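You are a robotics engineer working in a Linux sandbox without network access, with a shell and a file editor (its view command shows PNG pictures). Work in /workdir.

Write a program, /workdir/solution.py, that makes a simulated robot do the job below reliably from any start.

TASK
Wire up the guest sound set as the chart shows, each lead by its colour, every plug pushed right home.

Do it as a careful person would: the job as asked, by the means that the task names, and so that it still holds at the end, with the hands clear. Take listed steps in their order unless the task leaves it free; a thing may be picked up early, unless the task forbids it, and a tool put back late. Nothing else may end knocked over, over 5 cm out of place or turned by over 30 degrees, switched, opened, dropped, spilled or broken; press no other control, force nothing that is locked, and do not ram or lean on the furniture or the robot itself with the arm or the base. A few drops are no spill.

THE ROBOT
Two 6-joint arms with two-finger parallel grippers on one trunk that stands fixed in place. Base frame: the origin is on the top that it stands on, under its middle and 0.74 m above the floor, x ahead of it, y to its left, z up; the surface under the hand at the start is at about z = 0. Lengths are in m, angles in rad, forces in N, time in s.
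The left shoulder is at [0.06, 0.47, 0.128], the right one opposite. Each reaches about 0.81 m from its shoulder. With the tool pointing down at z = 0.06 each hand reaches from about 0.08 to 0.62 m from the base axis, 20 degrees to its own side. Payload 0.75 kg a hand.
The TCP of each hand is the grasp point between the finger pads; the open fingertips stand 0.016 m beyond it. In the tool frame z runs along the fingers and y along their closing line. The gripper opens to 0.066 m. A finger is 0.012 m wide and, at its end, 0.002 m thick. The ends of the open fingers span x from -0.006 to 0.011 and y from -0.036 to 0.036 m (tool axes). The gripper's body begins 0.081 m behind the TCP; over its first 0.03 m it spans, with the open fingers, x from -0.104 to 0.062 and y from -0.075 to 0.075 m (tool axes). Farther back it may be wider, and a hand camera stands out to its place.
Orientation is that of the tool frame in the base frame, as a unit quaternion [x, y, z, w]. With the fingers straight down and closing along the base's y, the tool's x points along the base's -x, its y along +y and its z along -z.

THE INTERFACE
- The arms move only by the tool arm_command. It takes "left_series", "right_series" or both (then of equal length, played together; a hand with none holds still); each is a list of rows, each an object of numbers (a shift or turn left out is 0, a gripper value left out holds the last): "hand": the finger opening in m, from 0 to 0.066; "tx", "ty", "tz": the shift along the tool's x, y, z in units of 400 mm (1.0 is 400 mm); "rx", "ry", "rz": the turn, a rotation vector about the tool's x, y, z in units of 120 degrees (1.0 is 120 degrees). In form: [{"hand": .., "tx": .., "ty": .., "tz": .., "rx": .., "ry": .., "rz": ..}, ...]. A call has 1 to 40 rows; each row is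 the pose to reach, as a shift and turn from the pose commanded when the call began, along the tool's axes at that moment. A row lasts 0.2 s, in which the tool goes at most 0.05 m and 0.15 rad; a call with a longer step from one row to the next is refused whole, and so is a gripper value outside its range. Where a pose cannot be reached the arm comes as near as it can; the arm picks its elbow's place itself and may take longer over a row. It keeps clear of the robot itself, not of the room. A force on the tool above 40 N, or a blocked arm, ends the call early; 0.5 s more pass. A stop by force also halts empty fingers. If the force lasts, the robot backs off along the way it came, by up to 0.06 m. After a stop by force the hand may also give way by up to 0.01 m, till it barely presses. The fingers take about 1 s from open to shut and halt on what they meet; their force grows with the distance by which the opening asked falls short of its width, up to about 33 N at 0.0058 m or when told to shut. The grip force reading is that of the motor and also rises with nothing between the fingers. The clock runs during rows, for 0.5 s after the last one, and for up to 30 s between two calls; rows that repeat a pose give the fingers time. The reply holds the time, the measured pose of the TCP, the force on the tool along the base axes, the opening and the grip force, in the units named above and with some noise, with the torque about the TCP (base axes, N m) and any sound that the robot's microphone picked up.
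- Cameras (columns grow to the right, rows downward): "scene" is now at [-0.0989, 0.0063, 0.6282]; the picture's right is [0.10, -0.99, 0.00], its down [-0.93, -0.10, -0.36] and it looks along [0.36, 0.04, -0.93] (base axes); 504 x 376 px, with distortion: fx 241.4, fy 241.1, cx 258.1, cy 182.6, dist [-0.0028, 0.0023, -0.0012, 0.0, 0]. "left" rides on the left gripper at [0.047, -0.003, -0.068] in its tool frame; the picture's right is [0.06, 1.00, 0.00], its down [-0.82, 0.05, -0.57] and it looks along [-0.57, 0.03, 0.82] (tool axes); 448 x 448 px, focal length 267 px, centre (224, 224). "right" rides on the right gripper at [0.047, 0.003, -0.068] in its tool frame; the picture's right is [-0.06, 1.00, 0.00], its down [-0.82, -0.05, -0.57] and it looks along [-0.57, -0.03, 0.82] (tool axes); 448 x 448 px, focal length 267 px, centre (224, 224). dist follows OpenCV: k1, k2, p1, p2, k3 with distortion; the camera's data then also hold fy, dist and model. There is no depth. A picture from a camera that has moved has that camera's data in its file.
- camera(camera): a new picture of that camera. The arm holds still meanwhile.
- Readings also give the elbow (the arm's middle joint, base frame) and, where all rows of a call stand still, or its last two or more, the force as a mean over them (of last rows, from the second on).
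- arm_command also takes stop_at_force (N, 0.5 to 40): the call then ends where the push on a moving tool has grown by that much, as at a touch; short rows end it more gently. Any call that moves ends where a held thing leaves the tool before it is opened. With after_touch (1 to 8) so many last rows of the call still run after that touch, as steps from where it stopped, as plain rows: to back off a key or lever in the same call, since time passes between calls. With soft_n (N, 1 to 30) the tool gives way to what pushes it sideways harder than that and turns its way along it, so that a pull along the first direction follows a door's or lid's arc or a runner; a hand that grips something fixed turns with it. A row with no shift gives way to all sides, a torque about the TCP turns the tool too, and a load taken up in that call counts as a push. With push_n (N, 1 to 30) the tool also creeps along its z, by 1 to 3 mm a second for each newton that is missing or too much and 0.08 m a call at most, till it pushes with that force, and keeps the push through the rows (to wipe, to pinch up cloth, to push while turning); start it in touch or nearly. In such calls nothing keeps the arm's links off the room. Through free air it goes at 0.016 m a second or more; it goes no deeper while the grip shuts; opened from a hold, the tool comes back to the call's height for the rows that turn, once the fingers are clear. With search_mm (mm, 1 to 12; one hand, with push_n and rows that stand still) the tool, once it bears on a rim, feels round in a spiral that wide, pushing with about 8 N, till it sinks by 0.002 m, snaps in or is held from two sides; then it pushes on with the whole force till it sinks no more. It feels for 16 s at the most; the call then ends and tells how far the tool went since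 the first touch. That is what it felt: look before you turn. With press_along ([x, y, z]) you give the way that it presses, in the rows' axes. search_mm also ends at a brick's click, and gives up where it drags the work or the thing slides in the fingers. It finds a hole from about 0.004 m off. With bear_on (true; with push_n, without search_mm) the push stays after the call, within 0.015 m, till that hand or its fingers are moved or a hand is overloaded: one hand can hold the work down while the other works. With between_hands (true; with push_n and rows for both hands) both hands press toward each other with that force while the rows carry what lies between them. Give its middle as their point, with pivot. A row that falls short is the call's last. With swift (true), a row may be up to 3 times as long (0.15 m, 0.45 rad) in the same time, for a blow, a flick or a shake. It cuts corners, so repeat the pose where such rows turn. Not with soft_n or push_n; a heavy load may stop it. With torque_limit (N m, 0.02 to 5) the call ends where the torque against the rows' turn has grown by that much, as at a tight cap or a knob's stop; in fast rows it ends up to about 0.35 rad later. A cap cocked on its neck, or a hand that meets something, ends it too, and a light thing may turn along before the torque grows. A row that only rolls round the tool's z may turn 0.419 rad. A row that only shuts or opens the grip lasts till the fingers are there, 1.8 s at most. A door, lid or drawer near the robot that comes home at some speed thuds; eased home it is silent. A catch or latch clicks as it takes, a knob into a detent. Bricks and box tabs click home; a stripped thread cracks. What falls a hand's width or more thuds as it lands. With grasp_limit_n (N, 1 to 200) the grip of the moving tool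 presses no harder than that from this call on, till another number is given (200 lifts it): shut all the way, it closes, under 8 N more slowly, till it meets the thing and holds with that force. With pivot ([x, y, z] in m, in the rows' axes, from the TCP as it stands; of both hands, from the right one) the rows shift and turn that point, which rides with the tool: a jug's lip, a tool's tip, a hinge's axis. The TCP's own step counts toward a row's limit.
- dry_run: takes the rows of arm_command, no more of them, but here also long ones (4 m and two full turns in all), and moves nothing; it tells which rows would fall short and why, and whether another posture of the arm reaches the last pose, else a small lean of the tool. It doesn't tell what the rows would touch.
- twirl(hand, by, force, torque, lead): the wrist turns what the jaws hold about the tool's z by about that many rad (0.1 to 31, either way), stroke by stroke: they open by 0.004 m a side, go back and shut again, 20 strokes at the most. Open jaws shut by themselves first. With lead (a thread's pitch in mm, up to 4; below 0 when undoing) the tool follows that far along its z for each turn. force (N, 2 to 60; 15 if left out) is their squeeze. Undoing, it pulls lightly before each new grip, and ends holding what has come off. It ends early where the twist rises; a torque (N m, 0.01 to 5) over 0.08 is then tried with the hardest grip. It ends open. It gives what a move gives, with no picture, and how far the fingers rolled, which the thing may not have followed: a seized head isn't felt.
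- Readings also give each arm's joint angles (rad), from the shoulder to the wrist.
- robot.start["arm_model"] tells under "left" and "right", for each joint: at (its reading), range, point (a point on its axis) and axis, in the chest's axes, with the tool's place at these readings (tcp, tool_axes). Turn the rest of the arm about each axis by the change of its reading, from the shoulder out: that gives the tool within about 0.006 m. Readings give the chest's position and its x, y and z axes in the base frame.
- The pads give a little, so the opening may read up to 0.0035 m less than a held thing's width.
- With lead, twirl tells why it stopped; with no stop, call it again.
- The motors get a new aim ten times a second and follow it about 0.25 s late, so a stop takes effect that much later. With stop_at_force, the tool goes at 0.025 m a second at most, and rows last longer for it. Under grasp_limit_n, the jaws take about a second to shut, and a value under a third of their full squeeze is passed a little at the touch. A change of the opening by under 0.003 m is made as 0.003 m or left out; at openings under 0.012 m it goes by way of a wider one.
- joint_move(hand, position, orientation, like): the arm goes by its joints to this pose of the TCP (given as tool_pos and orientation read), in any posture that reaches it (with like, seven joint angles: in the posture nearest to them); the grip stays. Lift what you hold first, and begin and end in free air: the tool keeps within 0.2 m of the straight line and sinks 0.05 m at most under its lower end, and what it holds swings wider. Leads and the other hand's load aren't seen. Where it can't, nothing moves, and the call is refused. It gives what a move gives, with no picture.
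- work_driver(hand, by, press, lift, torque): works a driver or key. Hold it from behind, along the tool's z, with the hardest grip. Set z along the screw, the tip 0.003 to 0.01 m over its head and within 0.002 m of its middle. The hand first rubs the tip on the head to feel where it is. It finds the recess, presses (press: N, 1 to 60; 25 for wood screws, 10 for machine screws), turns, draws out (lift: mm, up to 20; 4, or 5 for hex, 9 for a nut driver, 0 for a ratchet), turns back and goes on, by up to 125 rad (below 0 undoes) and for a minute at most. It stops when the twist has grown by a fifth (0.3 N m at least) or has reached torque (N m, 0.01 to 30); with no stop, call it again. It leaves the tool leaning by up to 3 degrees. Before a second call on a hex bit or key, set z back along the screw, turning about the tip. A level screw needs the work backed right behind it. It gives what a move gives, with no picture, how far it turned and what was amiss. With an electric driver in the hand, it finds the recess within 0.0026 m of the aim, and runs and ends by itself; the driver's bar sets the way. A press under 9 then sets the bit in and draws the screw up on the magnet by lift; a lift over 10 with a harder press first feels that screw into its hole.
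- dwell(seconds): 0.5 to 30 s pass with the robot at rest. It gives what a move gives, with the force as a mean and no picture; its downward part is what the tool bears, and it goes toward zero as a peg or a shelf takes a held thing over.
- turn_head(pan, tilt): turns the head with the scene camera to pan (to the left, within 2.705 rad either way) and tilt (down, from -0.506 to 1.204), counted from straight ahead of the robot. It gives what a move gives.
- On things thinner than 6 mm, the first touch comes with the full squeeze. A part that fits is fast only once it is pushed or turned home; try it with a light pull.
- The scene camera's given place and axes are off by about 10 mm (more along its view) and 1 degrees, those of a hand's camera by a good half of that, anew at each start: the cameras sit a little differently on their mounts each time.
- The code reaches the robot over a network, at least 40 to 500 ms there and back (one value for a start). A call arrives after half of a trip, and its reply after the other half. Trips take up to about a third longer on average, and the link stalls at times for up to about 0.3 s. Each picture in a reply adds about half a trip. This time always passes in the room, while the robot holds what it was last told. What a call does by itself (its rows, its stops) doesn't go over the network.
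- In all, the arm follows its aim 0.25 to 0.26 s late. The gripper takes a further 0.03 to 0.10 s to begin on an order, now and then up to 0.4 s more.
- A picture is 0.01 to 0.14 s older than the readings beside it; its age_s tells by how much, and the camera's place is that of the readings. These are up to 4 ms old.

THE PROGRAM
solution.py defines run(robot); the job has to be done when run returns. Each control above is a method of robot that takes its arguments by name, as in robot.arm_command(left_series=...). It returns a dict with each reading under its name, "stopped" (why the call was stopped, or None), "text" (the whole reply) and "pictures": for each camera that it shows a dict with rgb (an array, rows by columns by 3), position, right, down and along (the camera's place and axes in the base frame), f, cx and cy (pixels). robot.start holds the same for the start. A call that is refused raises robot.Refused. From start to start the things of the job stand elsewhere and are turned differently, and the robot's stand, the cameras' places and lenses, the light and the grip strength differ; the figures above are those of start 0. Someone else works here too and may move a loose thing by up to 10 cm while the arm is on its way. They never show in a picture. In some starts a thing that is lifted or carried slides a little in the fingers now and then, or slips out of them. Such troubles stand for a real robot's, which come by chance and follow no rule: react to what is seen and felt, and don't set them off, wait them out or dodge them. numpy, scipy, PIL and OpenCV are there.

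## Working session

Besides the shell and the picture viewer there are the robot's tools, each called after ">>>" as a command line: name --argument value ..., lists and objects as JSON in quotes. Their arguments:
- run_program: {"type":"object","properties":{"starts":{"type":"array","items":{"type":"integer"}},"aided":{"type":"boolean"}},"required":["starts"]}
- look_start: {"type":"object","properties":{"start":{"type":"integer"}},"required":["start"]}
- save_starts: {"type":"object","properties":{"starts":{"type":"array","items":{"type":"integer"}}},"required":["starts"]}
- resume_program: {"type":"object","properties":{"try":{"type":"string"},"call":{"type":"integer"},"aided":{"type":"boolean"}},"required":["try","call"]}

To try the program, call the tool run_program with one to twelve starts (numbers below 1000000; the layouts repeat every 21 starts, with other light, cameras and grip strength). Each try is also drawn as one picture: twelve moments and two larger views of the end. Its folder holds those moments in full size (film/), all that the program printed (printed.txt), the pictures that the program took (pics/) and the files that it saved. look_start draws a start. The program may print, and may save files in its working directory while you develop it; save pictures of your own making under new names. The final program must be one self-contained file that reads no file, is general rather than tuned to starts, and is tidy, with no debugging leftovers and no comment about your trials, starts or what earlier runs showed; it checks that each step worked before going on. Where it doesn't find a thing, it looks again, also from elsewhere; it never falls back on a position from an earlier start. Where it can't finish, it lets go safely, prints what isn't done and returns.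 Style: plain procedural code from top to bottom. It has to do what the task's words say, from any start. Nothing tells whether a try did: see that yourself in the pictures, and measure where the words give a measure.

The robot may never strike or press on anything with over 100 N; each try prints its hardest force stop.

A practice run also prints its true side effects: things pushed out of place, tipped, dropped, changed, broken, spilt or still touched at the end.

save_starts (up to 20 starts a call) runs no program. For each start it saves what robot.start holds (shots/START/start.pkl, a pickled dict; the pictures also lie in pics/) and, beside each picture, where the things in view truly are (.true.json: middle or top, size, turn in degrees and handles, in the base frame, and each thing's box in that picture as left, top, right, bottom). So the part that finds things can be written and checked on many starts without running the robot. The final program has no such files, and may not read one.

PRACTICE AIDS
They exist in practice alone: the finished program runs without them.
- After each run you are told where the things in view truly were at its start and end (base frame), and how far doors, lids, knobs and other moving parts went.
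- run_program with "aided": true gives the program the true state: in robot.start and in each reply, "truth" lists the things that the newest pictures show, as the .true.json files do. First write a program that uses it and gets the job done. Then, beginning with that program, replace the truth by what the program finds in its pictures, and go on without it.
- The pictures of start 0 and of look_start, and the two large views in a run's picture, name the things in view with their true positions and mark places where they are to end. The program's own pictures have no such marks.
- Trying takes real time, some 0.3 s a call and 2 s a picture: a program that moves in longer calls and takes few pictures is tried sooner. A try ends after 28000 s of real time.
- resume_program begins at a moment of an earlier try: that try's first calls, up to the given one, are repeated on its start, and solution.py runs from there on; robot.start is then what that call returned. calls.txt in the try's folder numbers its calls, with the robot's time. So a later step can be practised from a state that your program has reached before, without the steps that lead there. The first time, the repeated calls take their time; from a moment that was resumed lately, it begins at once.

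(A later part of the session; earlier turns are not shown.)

```bash
cd /workdir && wc -l src/*.py && cat src/00_head.py src/10_motion.py
```

```text
   59 src/00_head.py
  217 src/10_motion.py
  182 src/20_edges.py
   42 src/30_fingers.py
  102 src/40_world.py
  128 src/50_plugs.py
   57 src/55_scene.py
   53 src/57_chart.py
  125 src/60_room.py
   81 src/70_boxes.py
  208 src/80_pick.py
  123 src/85_insert.py
   66 src/90_job.py
 1443 total
"""Wires up the guest sound set: four leads, eight plugs, each steered home by the hand's camera."""

from itertools import product
from types import SimpleNamespace

import cv2
import numpy as np
from scipy.spatial.transform import Rotation

UP = np.array([0.0, 0.0, 1.0])
JOINTS = [0, 1, 3, 4, 5, 6]
DEAD_BAND = np.array([0.0062, 0.0098, 0.0068, 0.0026, 0.0017, 0.0056])
STIFFNESS = np.array([80.0, 200.0, 220.0, 42.0, 60.0, 20.0])
FINGER = np.array([[-0.0161, 0.0046, -0.03], [0.0007, 0.0, 0.016], [0.011, 0.0, 0.016], [0.0181, 0.0171, -0.02]])
PAD = np.array([0.006, 0.0, 0.016])
TRAVEL_HEIGHTS = {False: (0.09, 0.13, 0.2), True: (0.06, 0.085, 0.12)}
ELBOW_ROOM = 0.105
HEAD_POSES = ((0.0, 1.08), (0.15, 0.95), (-0.15, 1.18), (-0.1, 0.85))
# Where a hand looks for plugs: so far before the interface, so far to its own side, and its heading in degrees.
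LOOKOUTS = ((0.11, 0.22, -90), (0.2, 0.18, 10), (0.2, 0.05, -10), (0.05, 0.1, -130), (0.1, 0.1, 70), (0.11, -0.02, -90), (0.2, -0.15, -20))
EMPTY_GAP = 0.002
HOME, MOUTH = 0.0018, 0.0025

# A box's frame: the middle of its front's lower edge, x into the box. Sockets are (label, y, kind).
BOX_DEPTH, BOX_ROUNDING, SOCKET_HEIGHT = 0.1, 0.0055, 0.0304
BOXES = {
    "jingle player": dict(paint="grey", push=12, width=0.11, height=0.0603, ring=0.00955, sockets=[("OUT", 0.0, "mini")]),
    "mic preamp": dict(paint="green", push=12, width=0.09, height=0.063, ring=0.01015, sockets=[("OUT", 0.0, "jack")]),
    "audio interface": dict(paint="black", push=22, width=0.24, height=0.067, ring=0.01035, sockets=[
        ("AUX", 0.085, "mini"), ("MIC", 0.03, "jack"), ("PHONES", -0.03, "jack"), ("USB", -0.085, "flat")]),
    "headphone amp": dict(paint="orange", push=12, width=0.09, height=0.0635, ring=0.00995, sockets=[("IN", 0.0, "jack")]),
    "field recorder": dict(paint="grey", push=12, width=0.11, height=0.061, ring=0.01002, sockets=[("USB", 0.0, "flat")]),
}

# Where the chart draws the sockets, if its green panel is at -1 and its orange one at 1.
CHART_SOCKETS = (-1.67, -1.0, -0.45, -0.16, 0.15, 0.43, 1.0, 1.67)

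# A plug's frame: the middle of its barrel's front, x along the pin. Sizes across are half sizes.
BARREL, RELIEF = 0.03, 0.01
KINDS = {
    "mini": SimpleNamespace(flat=False, across=(0.0059, 0.0059), pin=0.014, hole=(0.00219, 0.00219)),
    "jack": SimpleNamespace(flat=False, across=(0.00685, 0.00685), pin=0.03, hole=(0.00363, 0.00363)),
    "flat": SimpleNamespace(flat=True, across=(0.00895, 0.0056), pin=0.009, hole=(0.00663, 0.00281)),
}

# hue: the way from the table's colour in (log red/green, log blue/green); tint: weights that bring the colour out;
# ink: the angle of that way, from the paper's colour, for its line on the chart.
COLOURS = {
    "red": SimpleNamespace(hue=(1.05, 0.24), tint=(1.0, -1.2, 0.0), ink=-0.03),
    "yellow": SimpleNamespace(hue=(0.0, -1.0), tint=(0.0, 1.0, -1.2), ink=-1.3),
    "blue": SimpleNamespace(hue=(-0.9, 0.87), tint=(-1.0, 0.0, 1.0), ink=1.98),
    "purple": SimpleNamespace(hue=(0.55, 1.34), tint=(0.0, -1.0, 1.0), ink=1.12),
}


class Trouble(Exception):
    """A step did not work out."""


# ---------------------------------------------------------------- arms

def turn(vector):
    return cv2.Rodrigues(np.asarray(vector, float))[0]


def turn_of(matrix):
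    return Rotation.from_matrix(matrix).as_rotvec()


def unit(vector):
    return vector / np.linalg.norm(vector, axis=-1, keepdims=True)


def level(heading):
    return np.array([np.cos(heading), np.sin(heading), 0.0])


def heading_of(vector):
    return np.arctan2(vector[1], vector[0])


def wrap(angle):
    return (angle + np.pi) % (2 * np.pi) - np.pi


def tool_axes(heading, tilt, lean=0.0):
    """Fingers down, tipped forward by tilt; lean moves the wrist to the right of the heading."""
    ahead, side = level(heading), level(heading + np.pi / 2)
    z = np.sin(tilt) * ahead - np.cos(tilt) * UP
    return turn(ahead * lean) @ np.column_stack([np.cross(side, z), side, z])


def new_arm(bot, name):
    model, chest = bot.robot.start["arm_model"][name], np.array(bot.robot.start["chest position"])
    return SimpleNamespace(
        name=name, side=1 if name == "left" else -1, band=DEAD_BAND, held=None, job=None, mount=None, wood=None, seen_at=None,
        slots=np.arange(6) + (0 if name == "left" else 6),
        at=np.array(model["at"])[JOINTS], range=np.array(model["range"])[JOINTS],
        point=np.array(model["point"])[JOINTS] + chest, axis=unit(np.array(model["axis"])[JOINTS]),
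        tcp=np.array(model["tcp"]) + chest,
        axes=Rotation.from_matrix(np.array(model["tool_axes"]).T).as_matrix())


def note(bot, reply):
    """Keeps the readings of a reply."""
    for arm in bot.arms.values():
        if arm.name + "_tool_pos" in reply:
            arm.q = np.array(reply[arm.name + "_joint angles"])[JOINTS]
            arm.p = np.array(reply[arm.name + "_tool_pos"])
            arm.R = Rotation.from_quat(reply[arm.name + "_orientation"]).as_matrix()
            arm.gap = reply[arm.name + "_finger_gap"]
            arm.force = np.array(reply[arm.name + "_contact_force"])
    bot.heard = str(reply.get("heard"))
    return reply


def forward(arm, q):
    """Tool place, tool axes, Jacobian and the joints' places at these joint angles."""
    R, t = np.eye(3), np.zeros(3)
    axes, points = np.empty((6, 3)), np.empty((6, 3))
    for i in range(6):
        axes[i], points[i] = R @ arm.axis[i], R @ arm.point[i] + t
        step = turn(axes[i] * (q[i] - arm.at[i]))
        R, t = step @ R, step @ (t - points[i]) + points[i]
    p = R @ arm.tcp + t
    return p, R @ arm.axes, np.vstack([np.cross(axes, p - points).T, axes.T]), points


def true_joints(bot, arm):
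    return arm.q + bot.state[arm.slots]


def tool_pose(bot, arm):
    return forward(arm, true_joints(bot, arm))[:2]


def inverse(arm, p, R, q):
    """Joint angles near q for a pose, or None."""
    q = q.copy()
    for _ in range(30):
        here, axes, jacobian, _ = forward(arm, q)
        miss = np.r_[p - here, turn_of(R @ axes.T)]
        if np.abs(miss).max() < 2e-5:
            return q if np.all((q > arm.range[:, 0] + 0.02) & (q < arm.range[:, 1] - 0.02)) else None
        step = np.linalg.solve(jacobian.T @ jacobian + 1e-6 * np.eye(6), jacobian.T @ miss)
        q += step / max(1.0, np.abs(step).max() / 0.4)
    return None


def sag(arm, q):
    """How far the motors' aims must lie off the joint angles to bear the arm's weight."""
    _, _, jacobian, points = forward(arm, q)
    axes = jacobian[3:].T
    lever = lambda joint, place: np.cross(axes[joint], place - points[joint])[2]
    hand = points[5]
    return np.array([0.0, 0.045 * lever(1, (points[2] + 2 * hand) / 3), 0.028 * lever(2, hand), 0.0, 0.0, 0.0])


def joint_path(arm, q, poses, step=0.035, wait=0):
    """Joint angles, one set a row, along straight lines through the poses; None if out of reach."""
    p0, R0 = forward(arm, q)[:2]
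    path = []
    for p, R in poses:
        swing = turn_of(R @ R0.T)
        count = int(max(1, np.ceil(np.linalg.norm(p - p0) / step), np.ceil(np.linalg.norm(swing) / 0.11)))
        for k in range(1, count + 1):
            last, q = q, inverse(arm, p0 + (p - p0) * k / count, turn(swing * k / count) @ R0, q)
            if q is None or np.abs(q - last).max() > 0.7:
                return None
            path.append(q)
        path += [q] * wait * (count > 1 and p is not poses[-1][0])
        p0, R0 = p, R
    return path


def row_to(origin, pose, grip):
    shift = origin[1].T @ (pose[0] - origin[0]) / 0.4
    swing = turn_of(origin[1].T @ pose[1]) / np.radians(120)
    row = dict(zip(("tx", "ty", "tz", "rx", "ry", "rz"), map(float, np.r_[shift, swing])))
    return row if grip is None else {**row, "hand": float(grip)}


def command(bot, arm, rows, **options):
    return note(bot, bot.robot.arm_command(**{arm.name + "_series": rows}, **options))


def drive(bot, arm, aims, grip=None, **options):
    """Takes the motors' aims through these joint angles; tells whether nothing stopped the arm."""
    pose_of = lambda q: forward(arm, q + sag(arm, q))[:2]
    last, origin, rows = arm.aim, pose_of(arm.aim), []
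    for aim in aims:
        before, after = pose_of(last), pose_of(aim)
        if np.linalg.norm(after[0] - before[0]) > 0.048 or np.linalg.norm(turn_of(after[1] @ before[1].T)) > 0.145:
            rows.append(row_to(origin, pose_of((last + aim) / 2), grip))
        rows.append(row_to(origin, after, grip))
        last = aim
    stopped = command(bot, arm, rows + rows[-1:], **options)["stopped"]
    arm.aim = arm.q if stopped else last
    return not stopped


def follow(bot, arm, path, grip=None, **options):
    """Plays a joint path. Each joint's aim leads it by the dead band of its friction, which is learnt on the way."""
    for first in range(0, len(path), 18):
        before = q = arm.q
        old = np.clip(arm.aim - q, -arm.band, arm.band)
        lead, aims = old, []
        for goal in np.array(path[first:first + 18]) - bot.state[arm.slots]:
            lead = np.where(np.abs(goal - q) > 0.0006, arm.band * np.sign(goal - q), lead)
            aims.append(goal + lead)
            q = goal
        if not drive(bot, arm, aims, grip, **options):
            return False
        if np.abs(q - before).max() < 0.08 and np.linalg.norm(arm.force) < 8:
            learnt = arm.band + 0.35 * (q - arm.q) * np.sign(lead) * (lead * old < 0)
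            arm.band = np.clip(learnt, 0.7 * DEAD_BAND, 1.7 * DEAD_BAND)
        stuck = np.abs(arm.q - before) < 0.0008
        arm.aim = arm.q + np.clip(lead + np.where(stuck, q - arm.q, 0.0), -arm.band, arm.band)
    return True


def move(bot, arm, poses, grip=None, step=0.035, wait=0, **options):
    """Goes along straight lines through the poses; tells whether nothing stopped it."""
    path = joint_path(arm, true_joints(bot, arm), poses, step, wait)
    if path is None:
        raise Trouble("a pose is out of the %s arm's reach" % arm.name)
    return follow(bot, arm, path, grip, **options)


def shift(bot, arm, by, grip=None, **options):
    p, R = tool_pose(bot, arm)
    return move(bot, arm, [(p + by, R)], grip, **options)


def set_grip(bot, arm, opening, force=200):
    command(bot, arm, [{"hand": float(opening)}], grasp_limit_n=force)


def spiral(arm, jacobian, way):
    """Changes of the motors' aims that take the tool round the line of its way, a little outward and back in."""
    angle = np.linspace(0, 6 * np.pi, 36)[:, None]
    shifts = 0.0018 * np.sin(angle / 6) * (np.cos(angle) * np.cross(way, UP) + np.sin(angle) * UP)
    turns = np.linalg.solve(jacobian, np.c_[shifts, 0 * shifts].T).T
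    return turns + arm.band * np.clip(np.gradient(turns, axis=0) / 0.0004, -1, 1)


def thrust(bot, arm, start, point, way, stride, far, most, mouth=-np.inf):
    """Pushes a point of the tool (tool frame) along a way that begins at a pose; tells whether something snapped.

    It ends at a snap, after going so far, or where the most force gets no farther. If it is held up before the
    mouth of a hole, it pushes lightly and feels round for it. The soft joints are aimed at the straight line,
    each strained by just its share of the force, so that the hand does not push sideways.
    """
    def come():
        p, R = tool_pose(bot, arm)
        return (p + R @ point - start[0] - start[1] @ point) @ way

    done, force, snapped = come(), 0.0, False
    for _ in range(40):
        q = inverse(arm, start[0] + (done + stride) * way, start[1], true_joints(bot, arm))
        if q is None:
            break
        jacobian = forward(arm, q)[2]
        strain = jacobian.T @ np.r_[way, np.cross(start[1] @ point, way)] * force / STIFFNESS
        leads = [arm.band * np.clip(2 * np.linalg.solve(jacobian, np.r_[way, 0.0, 0.0, 0.0]), -1, 1)]
        if done < mouth and force > 2.5:
            leads = spiral(arm, jacobian, way)
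        free = drive(bot, arm, q - bot.state[arm.slots] + strain + leads)
        last, done, snapped = done, come(), "snap" in bot.heard
        force = max(0.0, force + 3 * (last + stride - done) / stride)
        if snapped or not free or done > far or force > (8 if done < mouth else most):
            break
    drive(bot, arm, np.linspace(arm.aim, arm.q, 4)[1:])
    return snapped
```

```bash
cd /workdir && cat src/20_edges.py src/30_fingers.py src/40_world.py
```

```text
# ---------------------------------------------------------------- pictures

def make_view(picture):
    """A picture with its camera's place: R holds the picture's right, down and viewing direction."""
    rgb = picture["rgb"].astype(np.float32)
    axes = np.column_stack([picture["right"], picture["down"], picture["along"]])
    return SimpleNamespace(rgb=rgb, smooth=cv2.GaussianBlur(rgb, (0, 0), 0.7), f=picture["f"],
                           centre=np.array([picture["cx"], picture["cy"]]) - 0.5,
                           p=np.array(picture["position"], float), R=Rotation.from_matrix(axes).as_matrix())


def pixels(view, points):
    """Where points, given in the camera's own frame, show in the picture."""
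    return points[..., :2] / np.maximum(points[..., 2:], 1e-3) * view.f + view.centre


def sample(image, uv):
    uv = uv.astype(np.float32)
    return cv2.remap(image, uv[..., 0], uv[..., 1], cv2.INTER_LINEAR, borderMode=cv2.BORDER_REPLICATE)


def in_picture(view, uv, border=2):
    rows, columns = view.rgb.shape[:2]
    return np.all((uv > border) & (uv < np.array([columns, rows]) - 1 - border), axis=-1)


def find_edges(image, uv, normals, reach, signed):
    """Offset (px) and strength of the best edge on each normal; signed edges fall along it."""
    steps = np.arange(-reach - 1.5, reach + 1.51, 0.5)
    along = normals[:, ::-1] * [1, -1]
    line = uv[:, None] + steps[:, None] * normals[:, None]
    profile = sum(sample(image, line + k * along[:, None]) for k in (-1.0, 0.0, 1.0)) / 3
    fall = (profile[:, :-2] - profile[:, 2:]).reshape(len(uv), len(steps) - 2, -1)
    slope = np.maximum(fall.sum(2), 0) if signed else np.linalg.norm(fall, axis=2)
    peak = (slope[:, 1:-1] >= slope[:, :-2]) & (slope[:, 1:-1] > slope[:, 2:])
    score = peak * slope[:, 1:-1] * np.exp(-0.5 * (steps[2:-2] / (0.8 * reach + 0.5)) ** 2)
    k, n = score.argmax(1), np.arange(len(uv))
    a, b, c = slope[n, k], slope[n, k + 1], slope[n, k + 2]
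    return steps[k + 2] + 0.25 * (a - c) / np.minimum(a - 2 * b + c, -1e-6), np.where(score[n, k] > 0, b, 0.0)


def fit_outline(view, outline, groups, start, prior, reaches, hidden=None):
    """Moves a model's parameters till its outline lies on the picture's edges.

    outline(x) gives, for each group, points and outward normals in the camera's frame and which of them
    count; a group is (image, signed, least edge strength, pixel noise). prior(x) gives further residuals.
    Returns the parameters, their covariance and each group's (points on an edge, points in view).
    """
    x = np.array(start, float)
    for reach in reaches:
        marks, support = [], []
        for (points, normals, valid), (image, signed, least, noise) in zip(outline(x), groups):
            uv = pixels(view, points)
            normal = unit(pixels(view, points + 1e-4 * normals) - uv + 1e-12)
            valid = valid & in_picture(view, uv) & (points[:, 2] > 0.02)
            if hidden is not None:
                valid &= sample(hidden, uv[None])[0] < 0.01
            offset, strength = find_edges(image, uv, normal, reach, signed)
            weight = valid * np.clip(strength / least - 0.5, 0, 1)
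            marks.append((uv + offset[:, None] * normal, normal, weight, np.full(len(uv), noise)))
            support.append((int(np.sum((weight > 0.3) & (np.abs(offset) < 0.5 + noise))), int(valid.sum())))
        goal, normal, weight, noise = (np.concatenate(part) for part in zip(*marks))

        def residuals(y):
            uv = pixels(view, np.concatenate([part[0] for part in outline(y)]))
            return np.r_[((uv - goal) * normal).sum(1) / noise, prior(y)]

        miss = residuals(x)
        jacobian = np.column_stack([(residuals(x + 1e-6 * e) - miss) / 1e-6 for e in np.eye(len(x))])
        step = np.zeros(len(x))
        for _ in range(5):
            rest = (miss + jacobian @ step)[:len(goal)] * noise
            w = np.r_[weight / (1 + (rest / (0.3 * reach + 0.2)) ** 2) ** 2, np.ones(len(miss) - len(goal))]
            information = jacobian.T @ (jacobian * w[:, None])
            step = -np.linalg.solve(information, jacobian.T @ (w * miss))
        x += step
    return x, np.linalg.inv(information), support


def edge_grain(image, hidden):
    """The edges' directions as doubled angles, so that clutter cancels out."""
    gx, gy = np.atleast_3d(cv2.Sobel(image, -1, 1, 0) / 8, cv2.Sobel(image, -1, 0, 1) / 8)
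    grain = np.dstack([(gx * gx - gy * gy).sum(2), 2 * (gx * gy).sum(2)])
    return grain * ((1 - hidden) / ((gx * gx + gy * gy).sum(2) + 0.06))[..., None]


def search_outline(view, grain, outline, mean, cov, count, keep=4):
    """The likeliest few parameter sets, by drawing ever closer round those that lie best on edges."""
    root, rng = np.linalg.cholesky(cov), np.random.default_rng(1)
    points, normals, valid = joined(outline(mean))
    valid = np.flatnonzero(valid & in_picture(view, pixels(view, points), -40))
    valid = valid[::1 + len(valid) // 130]
    if len(valid) < 10:
        return [mean]
    uv = pixels(view, points[valid])
    normal = unit(pixels(view, (points + 1e-4 * normals)[valid]) - uv + 1e-12)
    want = np.column_stack([normal[:, 0] ** 2 - normal[:, 1] ** 2, 2 * normal[:, 0] * normal[:, 1]])
    slope = np.array([(joined(outline(mean + 1e-3 * column))[0] - points)[valid] / 1e-3 for column in root.T])
    spread = np.sqrt(((pixels(view, points[valid] + 0.01 * slope) - uv) ** 2).sum((0, 2)).mean()) / 0.01
    draws = 1.3 * rng.standard_normal((count, len(mean)))
    for blur in (4.0, 3.0, 2.3, 1.8, 1.4, 1.0):
        field = cv2.copyMakeBorder(cv2.GaussianBlur(grain, (0, 0), blur) * blur, 1, 1, 1, 1, cv2.BORDER_CONSTANT)
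        moved = points[valid].astype(np.float32) + np.tensordot(draws.astype(np.float32), slope.astype(np.float32), 1)
        score = (sample(field, pixels(view, moved) + 1) * want).sum((1, 2)) - 0.25 * (draws ** 2).sum(1)
        best = draws[np.argsort(-score)[:200]]
        shake = rng.standard_normal((6000, len(mean))) * rng.uniform(0.3, 3, (6000, 1)) * min(0.3, blur / spread)
        draws = np.vstack([best, np.repeat(best, 30, axis=0) + shake])
    found = [best[0]]
    for draw in best:
        if len(found) < keep and all(np.abs(np.tensordot(draw - other, slope, 1)).max() > 0.004 for other in found):
            found.append(draw)
    return [mean + root @ draw for draw in found]


def straight_edge(a, b, outward, count):
    """Points from a to b (camera frame) with the normals that show them as an outline."""
    points = a + (b - a) * ((np.arange(count) + 0.5) / count)[:, None]
    normal = unit(np.cross(a, b))
    return points, np.tile(normal * np.sign(normal @ outward), (count, 1)), np.ones(count, bool)


def joined(parts):
    return tuple(np.concatenate(part) for part in zip(*parts))


def circle(centre, u, v, radius, count):
    """A circle in the plane of u and v; its normals lie square to it as the camera sees it."""
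    angle = np.arange(count)[:, None] * 2 * np.pi / count
    radial = np.cos(angle) * u + np.sin(angle) * v
    points = centre + radius * radial
    normals = unit(np.cross(points, np.cos(angle) * v - np.sin(angle) * u))
    return points, normals * np.sign((normals * radial).sum(1))[:, None], np.ones(count, bool)


def grazing(a, b, radius):
    """Where the sight grazes a rounded edge, from an eye a and b beyond its two faces; and whether it does."""
    angle = np.arctan2(b, a) + np.sign(a - b) * np.arccos(np.minimum(1.0, radius / np.hypot(a, b)))
    return np.cos(angle), np.sin(angle), (np.cos(angle) > 0.02) & (np.sin(angle) > 0.02)


def rounded_box(R, t, low, high, radius, counts):
    """The silhouette of a box with rounded edges whose frame is R, t in the camera's frame."""
    low, high, eye, parts = np.add(low, radius), np.subtract(high, radius), -R.T @ t, []
    for axis, count in enumerate(counts):
        i, j = (axis + 1) % 3, (axis + 2) % 3
        si, sj = np.repeat([[-1, -1, 1, 1], [-1, 1, -1, 1]], count, axis=1)
        points, normals = np.empty((4 * count, 3)), np.zeros((4 * count, 3))
        points[:, axis] = low[axis] + (high[axis] - low[axis]) * np.tile(np.arange(count) + 0.5, 4) / count
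        points[:, i], points[:, j] = np.where(si > 0, high[i], low[i]), np.where(sj > 0, high[j], low[j])
        cos, sin, seen = grazing(si * (eye[i] - points[:, i]), sj * (eye[j] - points[:, j]), radius)
        normals[:, i], normals[:, j] = si * cos, sj * sin
        parts.append(((points + radius * normals) @ R.T + t, normals @ R.T, seen))
    return joined(parts)


def flanks(R, t, back, front, count):
    """The two sides of a cone round the frame's x; back and front are (x, radius)."""
    eye, slope = -R.T @ t, (front[1] - back[1]) / (front[0] - back[0])
    spread = np.arccos(np.clip((back[1] + slope * (eye[0] - back[0])) / np.hypot(eye[1], eye[2]), -1, 1))
    angle = np.arctan2(eye[2], eye[1]) + np.repeat([spread, -spread], count)
    x = back[0] + (front[0] - back[0]) * np.tile(np.arange(count) + 0.5, 2) / count
    radial = np.cos(angle)[:, None] * R[:, 1] + np.sin(angle)[:, None] * R[:, 2]
    points = t + x[:, None] * R[:, 0] + (back[1] + slope * (x - back[0]))[:, None] * radial
    return points, radial, np.ones(2 * count, bool)


def rim(R, t, x, way, radius, rounding, count):
    """The silhouette of the rounded end, at x and facing this way, of a cylinder round the frame's x."""
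    angle = (np.arange(count)[:, None] + 0.5) * 2 * np.pi / count
    radial, outward = np.cos(angle) * R[:, 1] + np.sin(angle) * R[:, 2], way * R[:, 0]
    points = t + x * R[:, 0] - rounding * outward + (radius - rounding) * radial
    cos, sin, seen = grazing(-(points * radial).sum(1), -points @ outward, rounding)
    normals = cos[:, None] * radial + sin[:, None] * outward
    return points + rounding * normals, normals, seen


def clear_of(part, a, b, radius):
    """The part without the points whose line of sight passes a rod from a to b."""
    rays, rod = unit(part[0]), a + np.linspace(0, 1, 12)[:, None] * (b - a)
    return part[0], part[1], part[2] & ((rod ** 2).sum(1) - (rays @ rod.T) ** 2 > radius ** 2).all(1)


# ---------------------------------------------------------------- the hand's camera and fingers

def finger_corners(mount, gap, side):
    """A finger's outline, from its far edge round the tip to its near ridge, in the camera's frame."""
    return ((FINGER + [0, gap / 2, 0]) * [1, side, 1] - mount[0]) @ mount[1]


def finger_outline(mount, gap):
    parts = []
    for side in (1, -1):
        far, toe, heel, near = finger_corners(mount, gap, side)
        outward = -(far + near)
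        parts += [straight_edge(far, 0.97 * toe + 0.03 * far, outward, 14),
                  straight_edge(0.88 * toe + 0.12 * heel, 0.12 * toe + 0.88 * heel, outward, 6),
                  straight_edge(0.97 * heel + 0.03 * near, near, outward, 14)]
    return joined(parts)


def finger_mask(view, mount, gap, margin=3):
    mask = np.zeros(view.rgb.shape[:2], np.uint8)
    for side in (1, -1):
        far, toe, heel, near = pixels(view, finger_corners(mount, gap, side))
        far, near = toe + 900 * unit(far - toe), heel + 900 * unit(near - heel)
        cv2.fillPoly(mask, [np.round([far, toe, heel, near, far + near - toe]).astype(np.int32)], 1)
    return cv2.dilate(mask, np.ones((2 * margin + 1,) * 2, np.uint8)).astype(np.float32)


def fit_mount(view, given, gap):
    """The camera's true place and axes in the tool frame, from the outline of the dark fingers; or None."""
    dark = -np.sqrt(view.smooth.mean(2))
    points, normals, _ = finger_outline(given, gap)
    normal = unit(pixels(view, points + 1e-4 * normals) - pixels(view, points))
    grid = np.stack(np.meshgrid(*[np.arange(-0.016, 0.0161, 0.0016)] * 3), -1).reshape(-1, 3)
    uv = pixels(view, points - (grid @ given[1])[:, None])
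    contrast = np.clip(sample(dark, uv - 4 * normal) - sample(dark, uv + 4 * normal), -1, 3) * in_picture(view, uv)
    mount_of = lambda x: (given[0] + x[3:], given[1] @ turn(x[:3]))
    x, _, support = fit_outline(view, lambda x: [finger_outline(mount_of(x), gap)], [(dark, True, 0.4, 0.6)],
                                np.r_[0, 0, 0, grid[contrast.sum(1).argmax()]],
                                lambda x: x / np.repeat([0.007, 0.005], 3), (7, 5, 3, 2, 2))
    return mount_of(x) if support[0][0] > 0.6 * support[0][1] > 20 else None


# ---------------------------------------------------------------- where the hands and the boxes are
# One filter holds each joint's offset from its reading and each box's x, y and heading.

def new_bot(robot):
    bot = SimpleNamespace(robot=robot, jobs=[], overview=None, trouble=None, scene_shift=np.zeros(3),
                          state=np.zeros(12 + 3 * len(BOXES)), cov=np.eye(12 + 3 * len(BOXES)))
    bot.arms = {name: new_arm(bot, name) for name in ("left", "right")}
    bot.boxes = {name: SimpleNamespace(name=name, seated_at=None, slots=12 + 3 * i + np.arange(3), **sizes)
                 for i, (name, sizes) in enumerate(BOXES.items())}
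    note(bot, robot.start)
    for arm in bot.arms.values():
        arm.aim = arm.q
        place = forward(arm, np.array([arm.at[0], 0.2, 1.6, 0.0, 1.3, 1.1]))[2][:3]
        loose = np.diag(np.radians([2.0, 2.0, 2.0, 4.0, 2.5, 3.5]) ** -2)
        bot.cov[np.ix_(arm.slots, arm.slots)] = np.linalg.inv(loose + place.T @ place / 0.009 ** 2)
    return bot


def loosen(bot, slots, spread):
    bot.cov[slots, slots] += np.square(spread)


def set_box(bot, box, place, spread):
    bot.state[box.slots] = place
    bot.cov[box.slots, :] = bot.cov[:, box.slots] = 0.0
    loosen(bot, box.slots, spread)


def box_pose(place):
    return np.array([place[0], place[1], 0.0]), turn(UP * place[2])


def socket_pose(bot, box, y):
    p, R = box_pose(bot.state[box.slots])
    return p + R @ [0.0, y, SOCKET_HEIGHT], R


def camera_pose(arm, q):
    p, R = forward(arm, q)[:2]
    return p + R @ arm.mount[0], R @ arm.mount[1]


def hand_view(bot, arm, picture):
    view = make_view(picture)
    view.q, view.wood, view.hidden = arm.q, arm.wood, finger_mask(view, arm.mount, arm.gap)
    view.p, view.R = camera_pose(arm, true_joints(bot, arm))
    travel = 0.0 if arm.seen_at is None else np.abs(arm.q - arm.seen_at).max()
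    loosen(bot, arm.slots, 0.0007 + 0.004 * min(1.0, travel / 0.4))
    arm.seen_at = arm.q
    return view


def look(bot, arm):
    return hand_view(bot, arm, bot.robot.camera(camera=arm.name)["pictures"][arm.name])


def box_outline(box, R, t, plugged=()):
    """Silhouette, socket rings and socket holes of a box whose frame is R, t in the camera's frame."""
    rings, holes = [], []
    for _, y, kind in box.sockets:
        centre, (wide, high) = t + R @ [0.0, y, SOCKET_HEIGHT], KINDS[kind].hole
        rings.append(circle(centre, R[:, 1], R[:, 2], box.ring, 28))
        if KINDS[kind].flat:
            for a, b, count in ((wide * R[:, 1], high * R[:, 2], 6), (0.7 * high * R[:, 2], wide * R[:, 1], 2)):
                holes += [straight_edge(centre + s * b - 0.85 * a, centre + s * b + 0.85 * a, s * b, count) for s in (1, -1)]
        else:
            holes.append(circle(centre, R[:, 1], R[:, 2], wide, 12))
    body = rounded_box(R, t, [0.0, -box.width / 2, 0.0], [BOX_DEPTH, box.width / 2, box.height], BOX_ROUNDING,
                       (12, int(box.width / 0.006), 10))
    parts = [body, joined(rings), joined(holes)]
    for job in plugged:
        centre = t + R @ [0.0, job.y, SOCKET_HEIGHT]
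        parts = [clear_of(part, centre, centre - 0.04 * R[:, 0], job.kind.across[0] + 0.001) for part in parts]
    return parts


def see_box(bot, arm, view, box, draws=3000):
    """Fits a box to a hand's picture and, if it fits, takes that into the filter."""
    slots = np.r_[arm.slots, box.slots]
    mean, cov = bot.state[slots], bot.cov[np.ix_(slots, slots)]
    whiten = np.linalg.inv(np.linalg.cholesky(cov))

    def outline(x):
        (eye, axes), (p, R) = camera_pose(arm, view.q + x[:6]), box_pose(x[6:])
        return box_outline(box, axes.T @ R, axes.T @ (p - eye), [job for job in bot.jobs if job.inside and job.box is box])

    light = view.smooth.mean(2)
    groups = [(view.smooth, False, 9, 1.0), (light, True, 5, 0.5), (-light, True, 8, 0.7)]
    fits = [fit_outline(view, outline, groups, start, lambda x: whiten @ (x - mean), (5, 4, 3, 2, 2), view.hidden)
            for start in search_outline(view, edge_grain(np.sqrt(view.smooth), view.hidden), outline, mean, cov, draws)]
    x, after, (body, rings, holes) = max(fits, key=lambda fit: sum(2 * hits - count for hits, count in fit[2]))
    view.report = (body, rings, holes, float(np.linalg.norm(whiten @ (x - mean))), outline(x))
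    by_sockets = body[0] >= 0.6 * body[1] - 6 and rings[0] + holes[0] >= max(7, 0.55 * (rings[1] + holes[1]))
    if not by_sockets and body[0] < max(45, 0.82 * body[1]):
        return False
    gain = bot.cov[:, slots] @ whiten.T @ whiten
    bot.state = bot.state + gain @ (x - mean)
    bot.cov = bot.cov + gain @ (after - cov) @ gain.T
    view.p, view.R = camera_pose(arm, view.q + x[:6])
    return True
```

```bash
cd /workdir && cat src/50_plugs.py src/55_scene.py src/57_chart.py
```

```text
# ---------------------------------------------------------------- plugs and cords in pictures

def world_pixels(view, points):
    return pixels(view, (np.asarray(points) - view.p) @ view.R)


def chroma(rgb):
    logs = np.log(np.maximum(rgb, 0) + 6)
    return logs[..., [0, 2]] - logs[..., [1]]


def table_colour(view):
    """The usual colour of the table before the boxes, which shows this camera's colour cast."""
    x, y = np.meshgrid(np.arange(0.08, 0.4, 0.005), np.arange(-0.35, 0.5, 0.005))
    uv = world_pixels(view, np.dstack([x, y, 0 * x]))
    rgb = sample(view.smooth, uv)[in_picture(view, uv)]
    return np.median(chroma(rgb[rgb.sum(1) > 0.6 * np.percentile(rgb.sum(1), 90)]), axis=0)


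def colour_share(view, colour, least=0.5):
    """How surely each pixel has a lead's colour, from 0 to 1."""
    hue, shift = np.array(COLOURS[colour].hue), chroma(view.smooth) - view.wood
    along, aside = shift @ hue / (hue @ hue), np.abs(shift @ [hue[1], -hue[0]]) / (hue @ hue)
    return (np.clip((along - least) / 0.2 + 0.5, 0, 1) * np.clip((0.5 * along - aside) / 0.1, 0, 1)).astype(np.float32)


def cover(view, mask, points):
    """Marks the hull of these points, given in the camera's frame, in a mask."""
    if points[:, 2].max() > 0.02:
        hull = cv2.convexHull(np.clip(pixels(view, points), -3000, 3000).astype(np.int32))
        cv2.fillConvexPoly(mask, hull, 1.0)


def corners(pose, low, high):
    return np.stack(np.meshgrid(*zip(low, high)), -1).reshape(-1, 3) @ pose[1].T + pose[0]


def plug_corners(pose, kind, margin):
    half = np.add(kind.across, margin)
    return corners(pose, np.r_[-BARREL - RELIEF - margin, -half], np.r_[margin, half])


def off_table(bot, view):
    """Where a picture shows boxes, what stands behind them, or plugs that are in already."""
    mask = np.zeros(view.rgb.shape[:2], np.float32)
    for box in bot.boxes.values():
        pose = box_pose(bot.state[box.slots])
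        hull = corners(pose, [0.006, -box.width / 2, 0.0], [BOX_DEPTH, box.width / 2, box.height + 0.01])
        cover(view, mask, (hull - view.p) @ view.R)
    for job in bot.jobs:
        if job.inside:
            cover(view, mask, (plug_corners(socket_pose(bot, job.box, job.y), job.kind, 0.005) - view.p) @ view.R)
    return mask


def table_grid(low, high, height, pitch):
    x, y = np.meshgrid(np.arange(low[0], high[0], pitch), np.arange(low[1], high[1], pitch))
    return np.dstack([x, y, np.full_like(x, height)])


def find_plugs(bot, view, colour, kind, low, high, least=0.5):
    """Plugs of a colour lying on the table between low and high, best first, as (score, pose)."""
    pitch, wide = 0.0015, kind.across[0]
    grid = table_grid(np.subtract(low, 0.04), np.add(high, 0.04), kind.across[1], pitch)
    uv = world_pixels(view, grid)
    share = sample(colour_share(view, colour, least) * (1 - off_table(bot, view)), uv) * in_picture(view, uv)
    dx, dy = np.meshgrid(*[np.arange(-24, 25) * pitch] * 2)
    scores, headings = [], np.radians(np.arange(0, 360, 7.5))
    for heading in headings:
        along, aside = dx * np.cos(heading) + dy * np.sin(heading), np.abs(dy * np.cos(heading) - dx * np.sin(heading))
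        zones = ((1.0, (np.abs(along) < 0.014) & (aside < wide - 0.0005)),
                 (0.3, (along < -0.017) & (along > -0.034) & (aside < 0.002)),
                 (-0.8, (np.abs(along + 0.007) < 0.025) & (np.abs(aside - wide - 0.005) < 0.0025)),
                 (-0.6, (along > 0.019) & (along < 0.03) & (aside < 0.004)))
        scores.append(cv2.filter2D(share, -1, sum(weight * zone / zone.sum() for weight, zone in zones)))
    best, way, found = np.max(scores, axis=0), np.argmax(scores, axis=0), []
    while len(found) < 4:
        at = np.unravel_index(best.argmax(), best.shape)
        if best[at] < 0.55:
            break
        heading = wrap(headings[way[at]])
        found.append((float(best[at]), (grid[at] + BARREL / 2 * level(heading), turn(UP * heading))))
        away = (grid - grid[at]) @ turn(UP * heading)
        best[(np.abs(away[..., 0]) < 0.03) & (np.abs(away[..., 1]) < 1.7 * wide)] = 0.0
    return found


def plug_outline(kind, R, t):
    """The silhouette of a plug's coloured part, whose frame is R, t in the camera's frame."""
    (wide, high), at = kind.across, lambda x: t + x * R[:, 0]
    if kind.flat:
        barrel = rounded_box(R, t, [-BARREL, -wide, -high], [0.0, wide, high], 0.002, (14, 10, 4))
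    else:
        barrel = joined([flanks(R, t, (0.0015 - BARREL, wide), (-0.0015, wide), 16),
                         rim(R, t, 0.0, 1, wide, 0.0013, 32), rim(R, t, -BARREL, -1, wide, 0.0013, 32)])
    relief = flanks(R, t, (-BARREL - RELIEF, 0.0027), (-BARREL, 0.004), 8)
    return joined([clear_of(barrel, at(-BARREL - 0.002), at(-BARREL - 0.02), 0.0044),
                   clear_of(relief, at(0.003 - BARREL), at(0.01 - BARREL), high + 0.0005)])


def fit_plug(view, colour, kind, pose, spread, hidden):
    """Fits a plug near a pose in the camera's frame; spread is in turns about and shifts along its axes.

    Returns the pose and the share of its outline that lies on edges.
    """
    middle = np.array([BARREL / 2, 0.0, 0.0])

    def moved(x):
        R = pose[1] @ turn(x[:3])
        return pose[0] + pose[1] @ (x[3:] - middle) + R @ middle, R

    outline = lambda x: [plug_outline(kind, *moved(x)[::-1])]
    groups = [(view.smooth @ np.float32(COLOURS[colour].tint), True, 7, 0.5)]
    starts = search_outline(view, edge_grain(3 * colour_share(view, colour), hidden), outline, np.zeros(6),
                            np.diag(np.square(spread)), 4000, keep=2)
    fits = [fit_outline(view, outline, groups, start, lambda x: x / spread, (5, 4, 3, 2, 2), hidden) for start in starts]
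    x, cov, [(hits, count)] = max(fits, key=lambda fit: 2 * fit[2][0][0] - fit[2][0][1])
    view.plug_report = (hits, count, x, np.sqrt(np.diag(cov)), outline(x))
    return moved(x), hits / max(count, 30)


def fit_lying(view, colour, kind, pose, slip):
    """Refines the pose of a plug that lies within slip of a guess; None if it is not there."""
    near = view.R.T @ (pose[0] - view.p), view.R.T @ pose[1]
    (t, R), share = fit_plug(view, colour, kind, near, np.array([0.06, 0.06, 0.04 + 15 * slip, slip, slip, 0.003]), view.hidden)
    return (view.p + view.R @ t, view.R @ R) if share > 0.65 else None


# ---------------------------------------------------------------- the head's camera

def scene_view(bot):
    view = make_view(bot.robot.camera(camera="scene")["pictures"]["scene"])
    view.wood = table_colour(view)
    return view


def paint_share(view, paint):
    """How surely each pixel has a box's paint, judged against the table's colour and brightness."""
    shift, light = chroma(view.smooth) - view.wood, view.smooth.sum(2) + 1
    table = sample(light, world_pixels(view, table_grid((0.1, -0.3), (0.3, 0.35), 0.0, 0.005)))
    bright = np.log(light / np.median(table))
    ramp = lambda value, low, high: np.clip((value - low) / (high - low), 0, 1)
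    share = {"green": ramp(shift @ [-0.9, -0.45], 0.12, 0.35), "orange": ramp(shift @ [0.5, -0.85], 0.15, 0.4),
             "black": ramp(bright, -0.45, -0.85) * ramp(shift @ [-0.9, -0.45], 0.35, 0.12),
             "grey": ramp(shift @ [-0.45, 0.89], 0.07, 0.17) * ramp(bright, -0.9, -0.6)}[paint]
    share = cv2.morphologyEx(share.astype(np.float32), cv2.MORPH_OPEN, np.ones((2, 2), np.uint8))
    return cv2.morphologyEx(share, cv2.MORPH_CLOSE, np.ones((5, 5), np.uint8))


def find_box(view, box, right, left):
    """A box's x, y and heading in the head's picture, with y between right and left; or None."""
    share, w, h = paint_share(view, box.paint), box.width / 2, box.height
    across, steps = np.arange(0.005 - w, w, 0.01), np.linspace(0.1, 0.9, 4)
    inside = np.array([[s * BOX_DEPTH, y, h] for s in steps for y in across]
                      + [[0.0, y, s * h] for s in steps[:3] for y in across])
    outside = np.array([[-0.01, y, 0.0] for y in np.linspace(-w, w, 7)]
                       + [[s * BOX_DEPTH, side * (w + 0.01), 0.0] for s in steps for side in (1, -1)])
    grid, best = table_grid((0.2, right), (0.5, left), 0.0, 0.007).reshape(-1, 1, 3), (0.0, None)
    for heading in np.radians(np.arange(-24, 25, 8)):
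        at = lambda points: sample(share, world_pixels(view, grid + points @ turn(UP * heading).T))
        score = at(inside).mean(1) - np.minimum(at(outside), at(outside + h * UP)).mean(1)
        best = max(best, (score.max(), np.r_[grid[score.argmax(), 0, :2], heading]), key=lambda pair: pair[0])
    if best[0] < 0.35:
        return None

    def outline(x):
        p, R = box_pose(x)
        return box_outline(box, view.R.T @ R, view.R.T @ (p - view.p))[:1]

    spread = np.array([0.006, 0.01, 0.12])
    start = search_outline(view, edge_grain(np.sqrt(view.smooth), 0 * share), outline, best[1], np.diag(spread ** 2), 2000)[0]
    return fit_outline(view, outline, [(view.smooth, False, 6, 1.0)], start, lambda x: (x - best[1]) / spread, (2, 2, 1))[0]


def find_boxes(bot, view):
    """The boxes' places by name. The two pale boxes are told apart by the end of the row at which they stand."""
    places = {name: find_box(view, box, -0.45, 0.55) for name, box in bot.boxes.items() if box.paint != "grey"}
    if any(place is None for place in places.values()):
        return None
    ys = [place[1] for place in places.values()]
    places["jingle player"] = find_box(view, bot.boxes["jingle player"], max(ys) + 0.05, max(ys) + 0.27)
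    places["field recorder"] = find_box(view, bot.boxes["field recorder"], min(ys) - 0.27, min(ys) - 0.05)
    return None if any(place is None for place in places.values()) else places


# ---------------------------------------------------------------- the chart

def chart_lines(bot, view):
    """The colour, against the paper, of the line that hangs from each socket on the chart; or None.

    The chart draws the boxes as panels in the order of BOXES. The green and the orange one give its place and scale.
    """
    front = box_pose(bot.state[bot.boxes["audio interface"].slots])[0]
    y, z = np.meshgrid(np.arange(0.45, -0.45, -0.002), np.arange(0.3, 0.02, -0.002))
    uv = world_pixels(view, front + np.dstack([np.full_like(y, 0.2), y, z]))
    shares = [sample(paint_share(view, paint), uv) for paint in ("green", "orange")]
    green, orange = (2 * cv2.GaussianBlur(share, (0, 0), 7, sigmaY=12) - cv2.blur(share, (61, 81)) for share in shares)
    pairs = np.minimum(green, np.roll(cv2.dilate(orange, np.ones((9, 41))), -100, axis=1)) * (z > 0.11)
    row, column = np.unravel_index(pairs.argmax(), pairs.shape)
    if pairs[row, column] < 0.4:
        return None
    grid = np.dstack(np.indices(z.shape)[::-1]).astype(float)
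    left, right = (np.average(grid, (0, 1), share * np.all(np.abs(grid - [column + step, row]) < [wide, 32], axis=2))
                   for share, step, wide in zip(shares, (0, 100), (20, 36)))
    across = (right - left) / 2
    aside, down = np.meshgrid(np.linspace(-0.09, 0.09, 7), np.linspace(0.62, 0.85, 6))

    def strip(place):
        at = (left + right) / 2 + (place + aside)[..., None] * across + down[..., None] * across[::-1] * [-1, 1]
        return chroma(sample(view.smooth, sample(np.float32(uv), at))).mean(0)

    paper = np.median(np.vstack([strip(-1.33), strip(1.33)]), axis=0)
    return [max(strip(place) - paper, key=np.linalg.norm) for place in CHART_SOCKETS]


def read_chart(bot):
    """One job for each plug: left side first, there the inner lead first, and of a lead the outer end first."""
    sockets = [(box, *socket) for box in bot.boxes.values() for socket in box.sockets]
    places = [socket_pose(bot, box, y)[0][1] - bot.state[bot.boxes["audio interface"].slots][1] for box, _, y, _ in sockets]
    for pan, tilt in HEAD_POSES:
        bot.robot.turn_head(pan=pan, tilt=tilt)
        leads = {colour: [] for colour in COLOURS}
        for k, line in enumerate(chart_lines(bot, scene_view(bot)) or []):
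            leads[min(COLOURS, key=lambda colour: abs(wrap(heading_of(line) - COLOURS[colour].ink)))].append(k)
        if all(len(ends) == 2 and sockets[ends[0]][3] == sockets[ends[1]][3] for ends in leads.values()):
            break
    else:
        raise Trouble("the chart cannot be read")
    jobs = []
    for colour, ends in leads.items():
        side = places[ends[0]] + places[ends[1]]
        for k in ends:
            box, label, y, kind = sockets[k]
            jobs.append(SimpleNamespace(colour=colour, box=box, label=label, y=y, kind=KINDS[kind], inside=False, home=False,
                                        arm=bot.arms["left" if side > 0 else "right"], order=(side < 0, abs(side), -abs(places[k]))))
    return sorted(jobs, key=lambda job: job.order)
```

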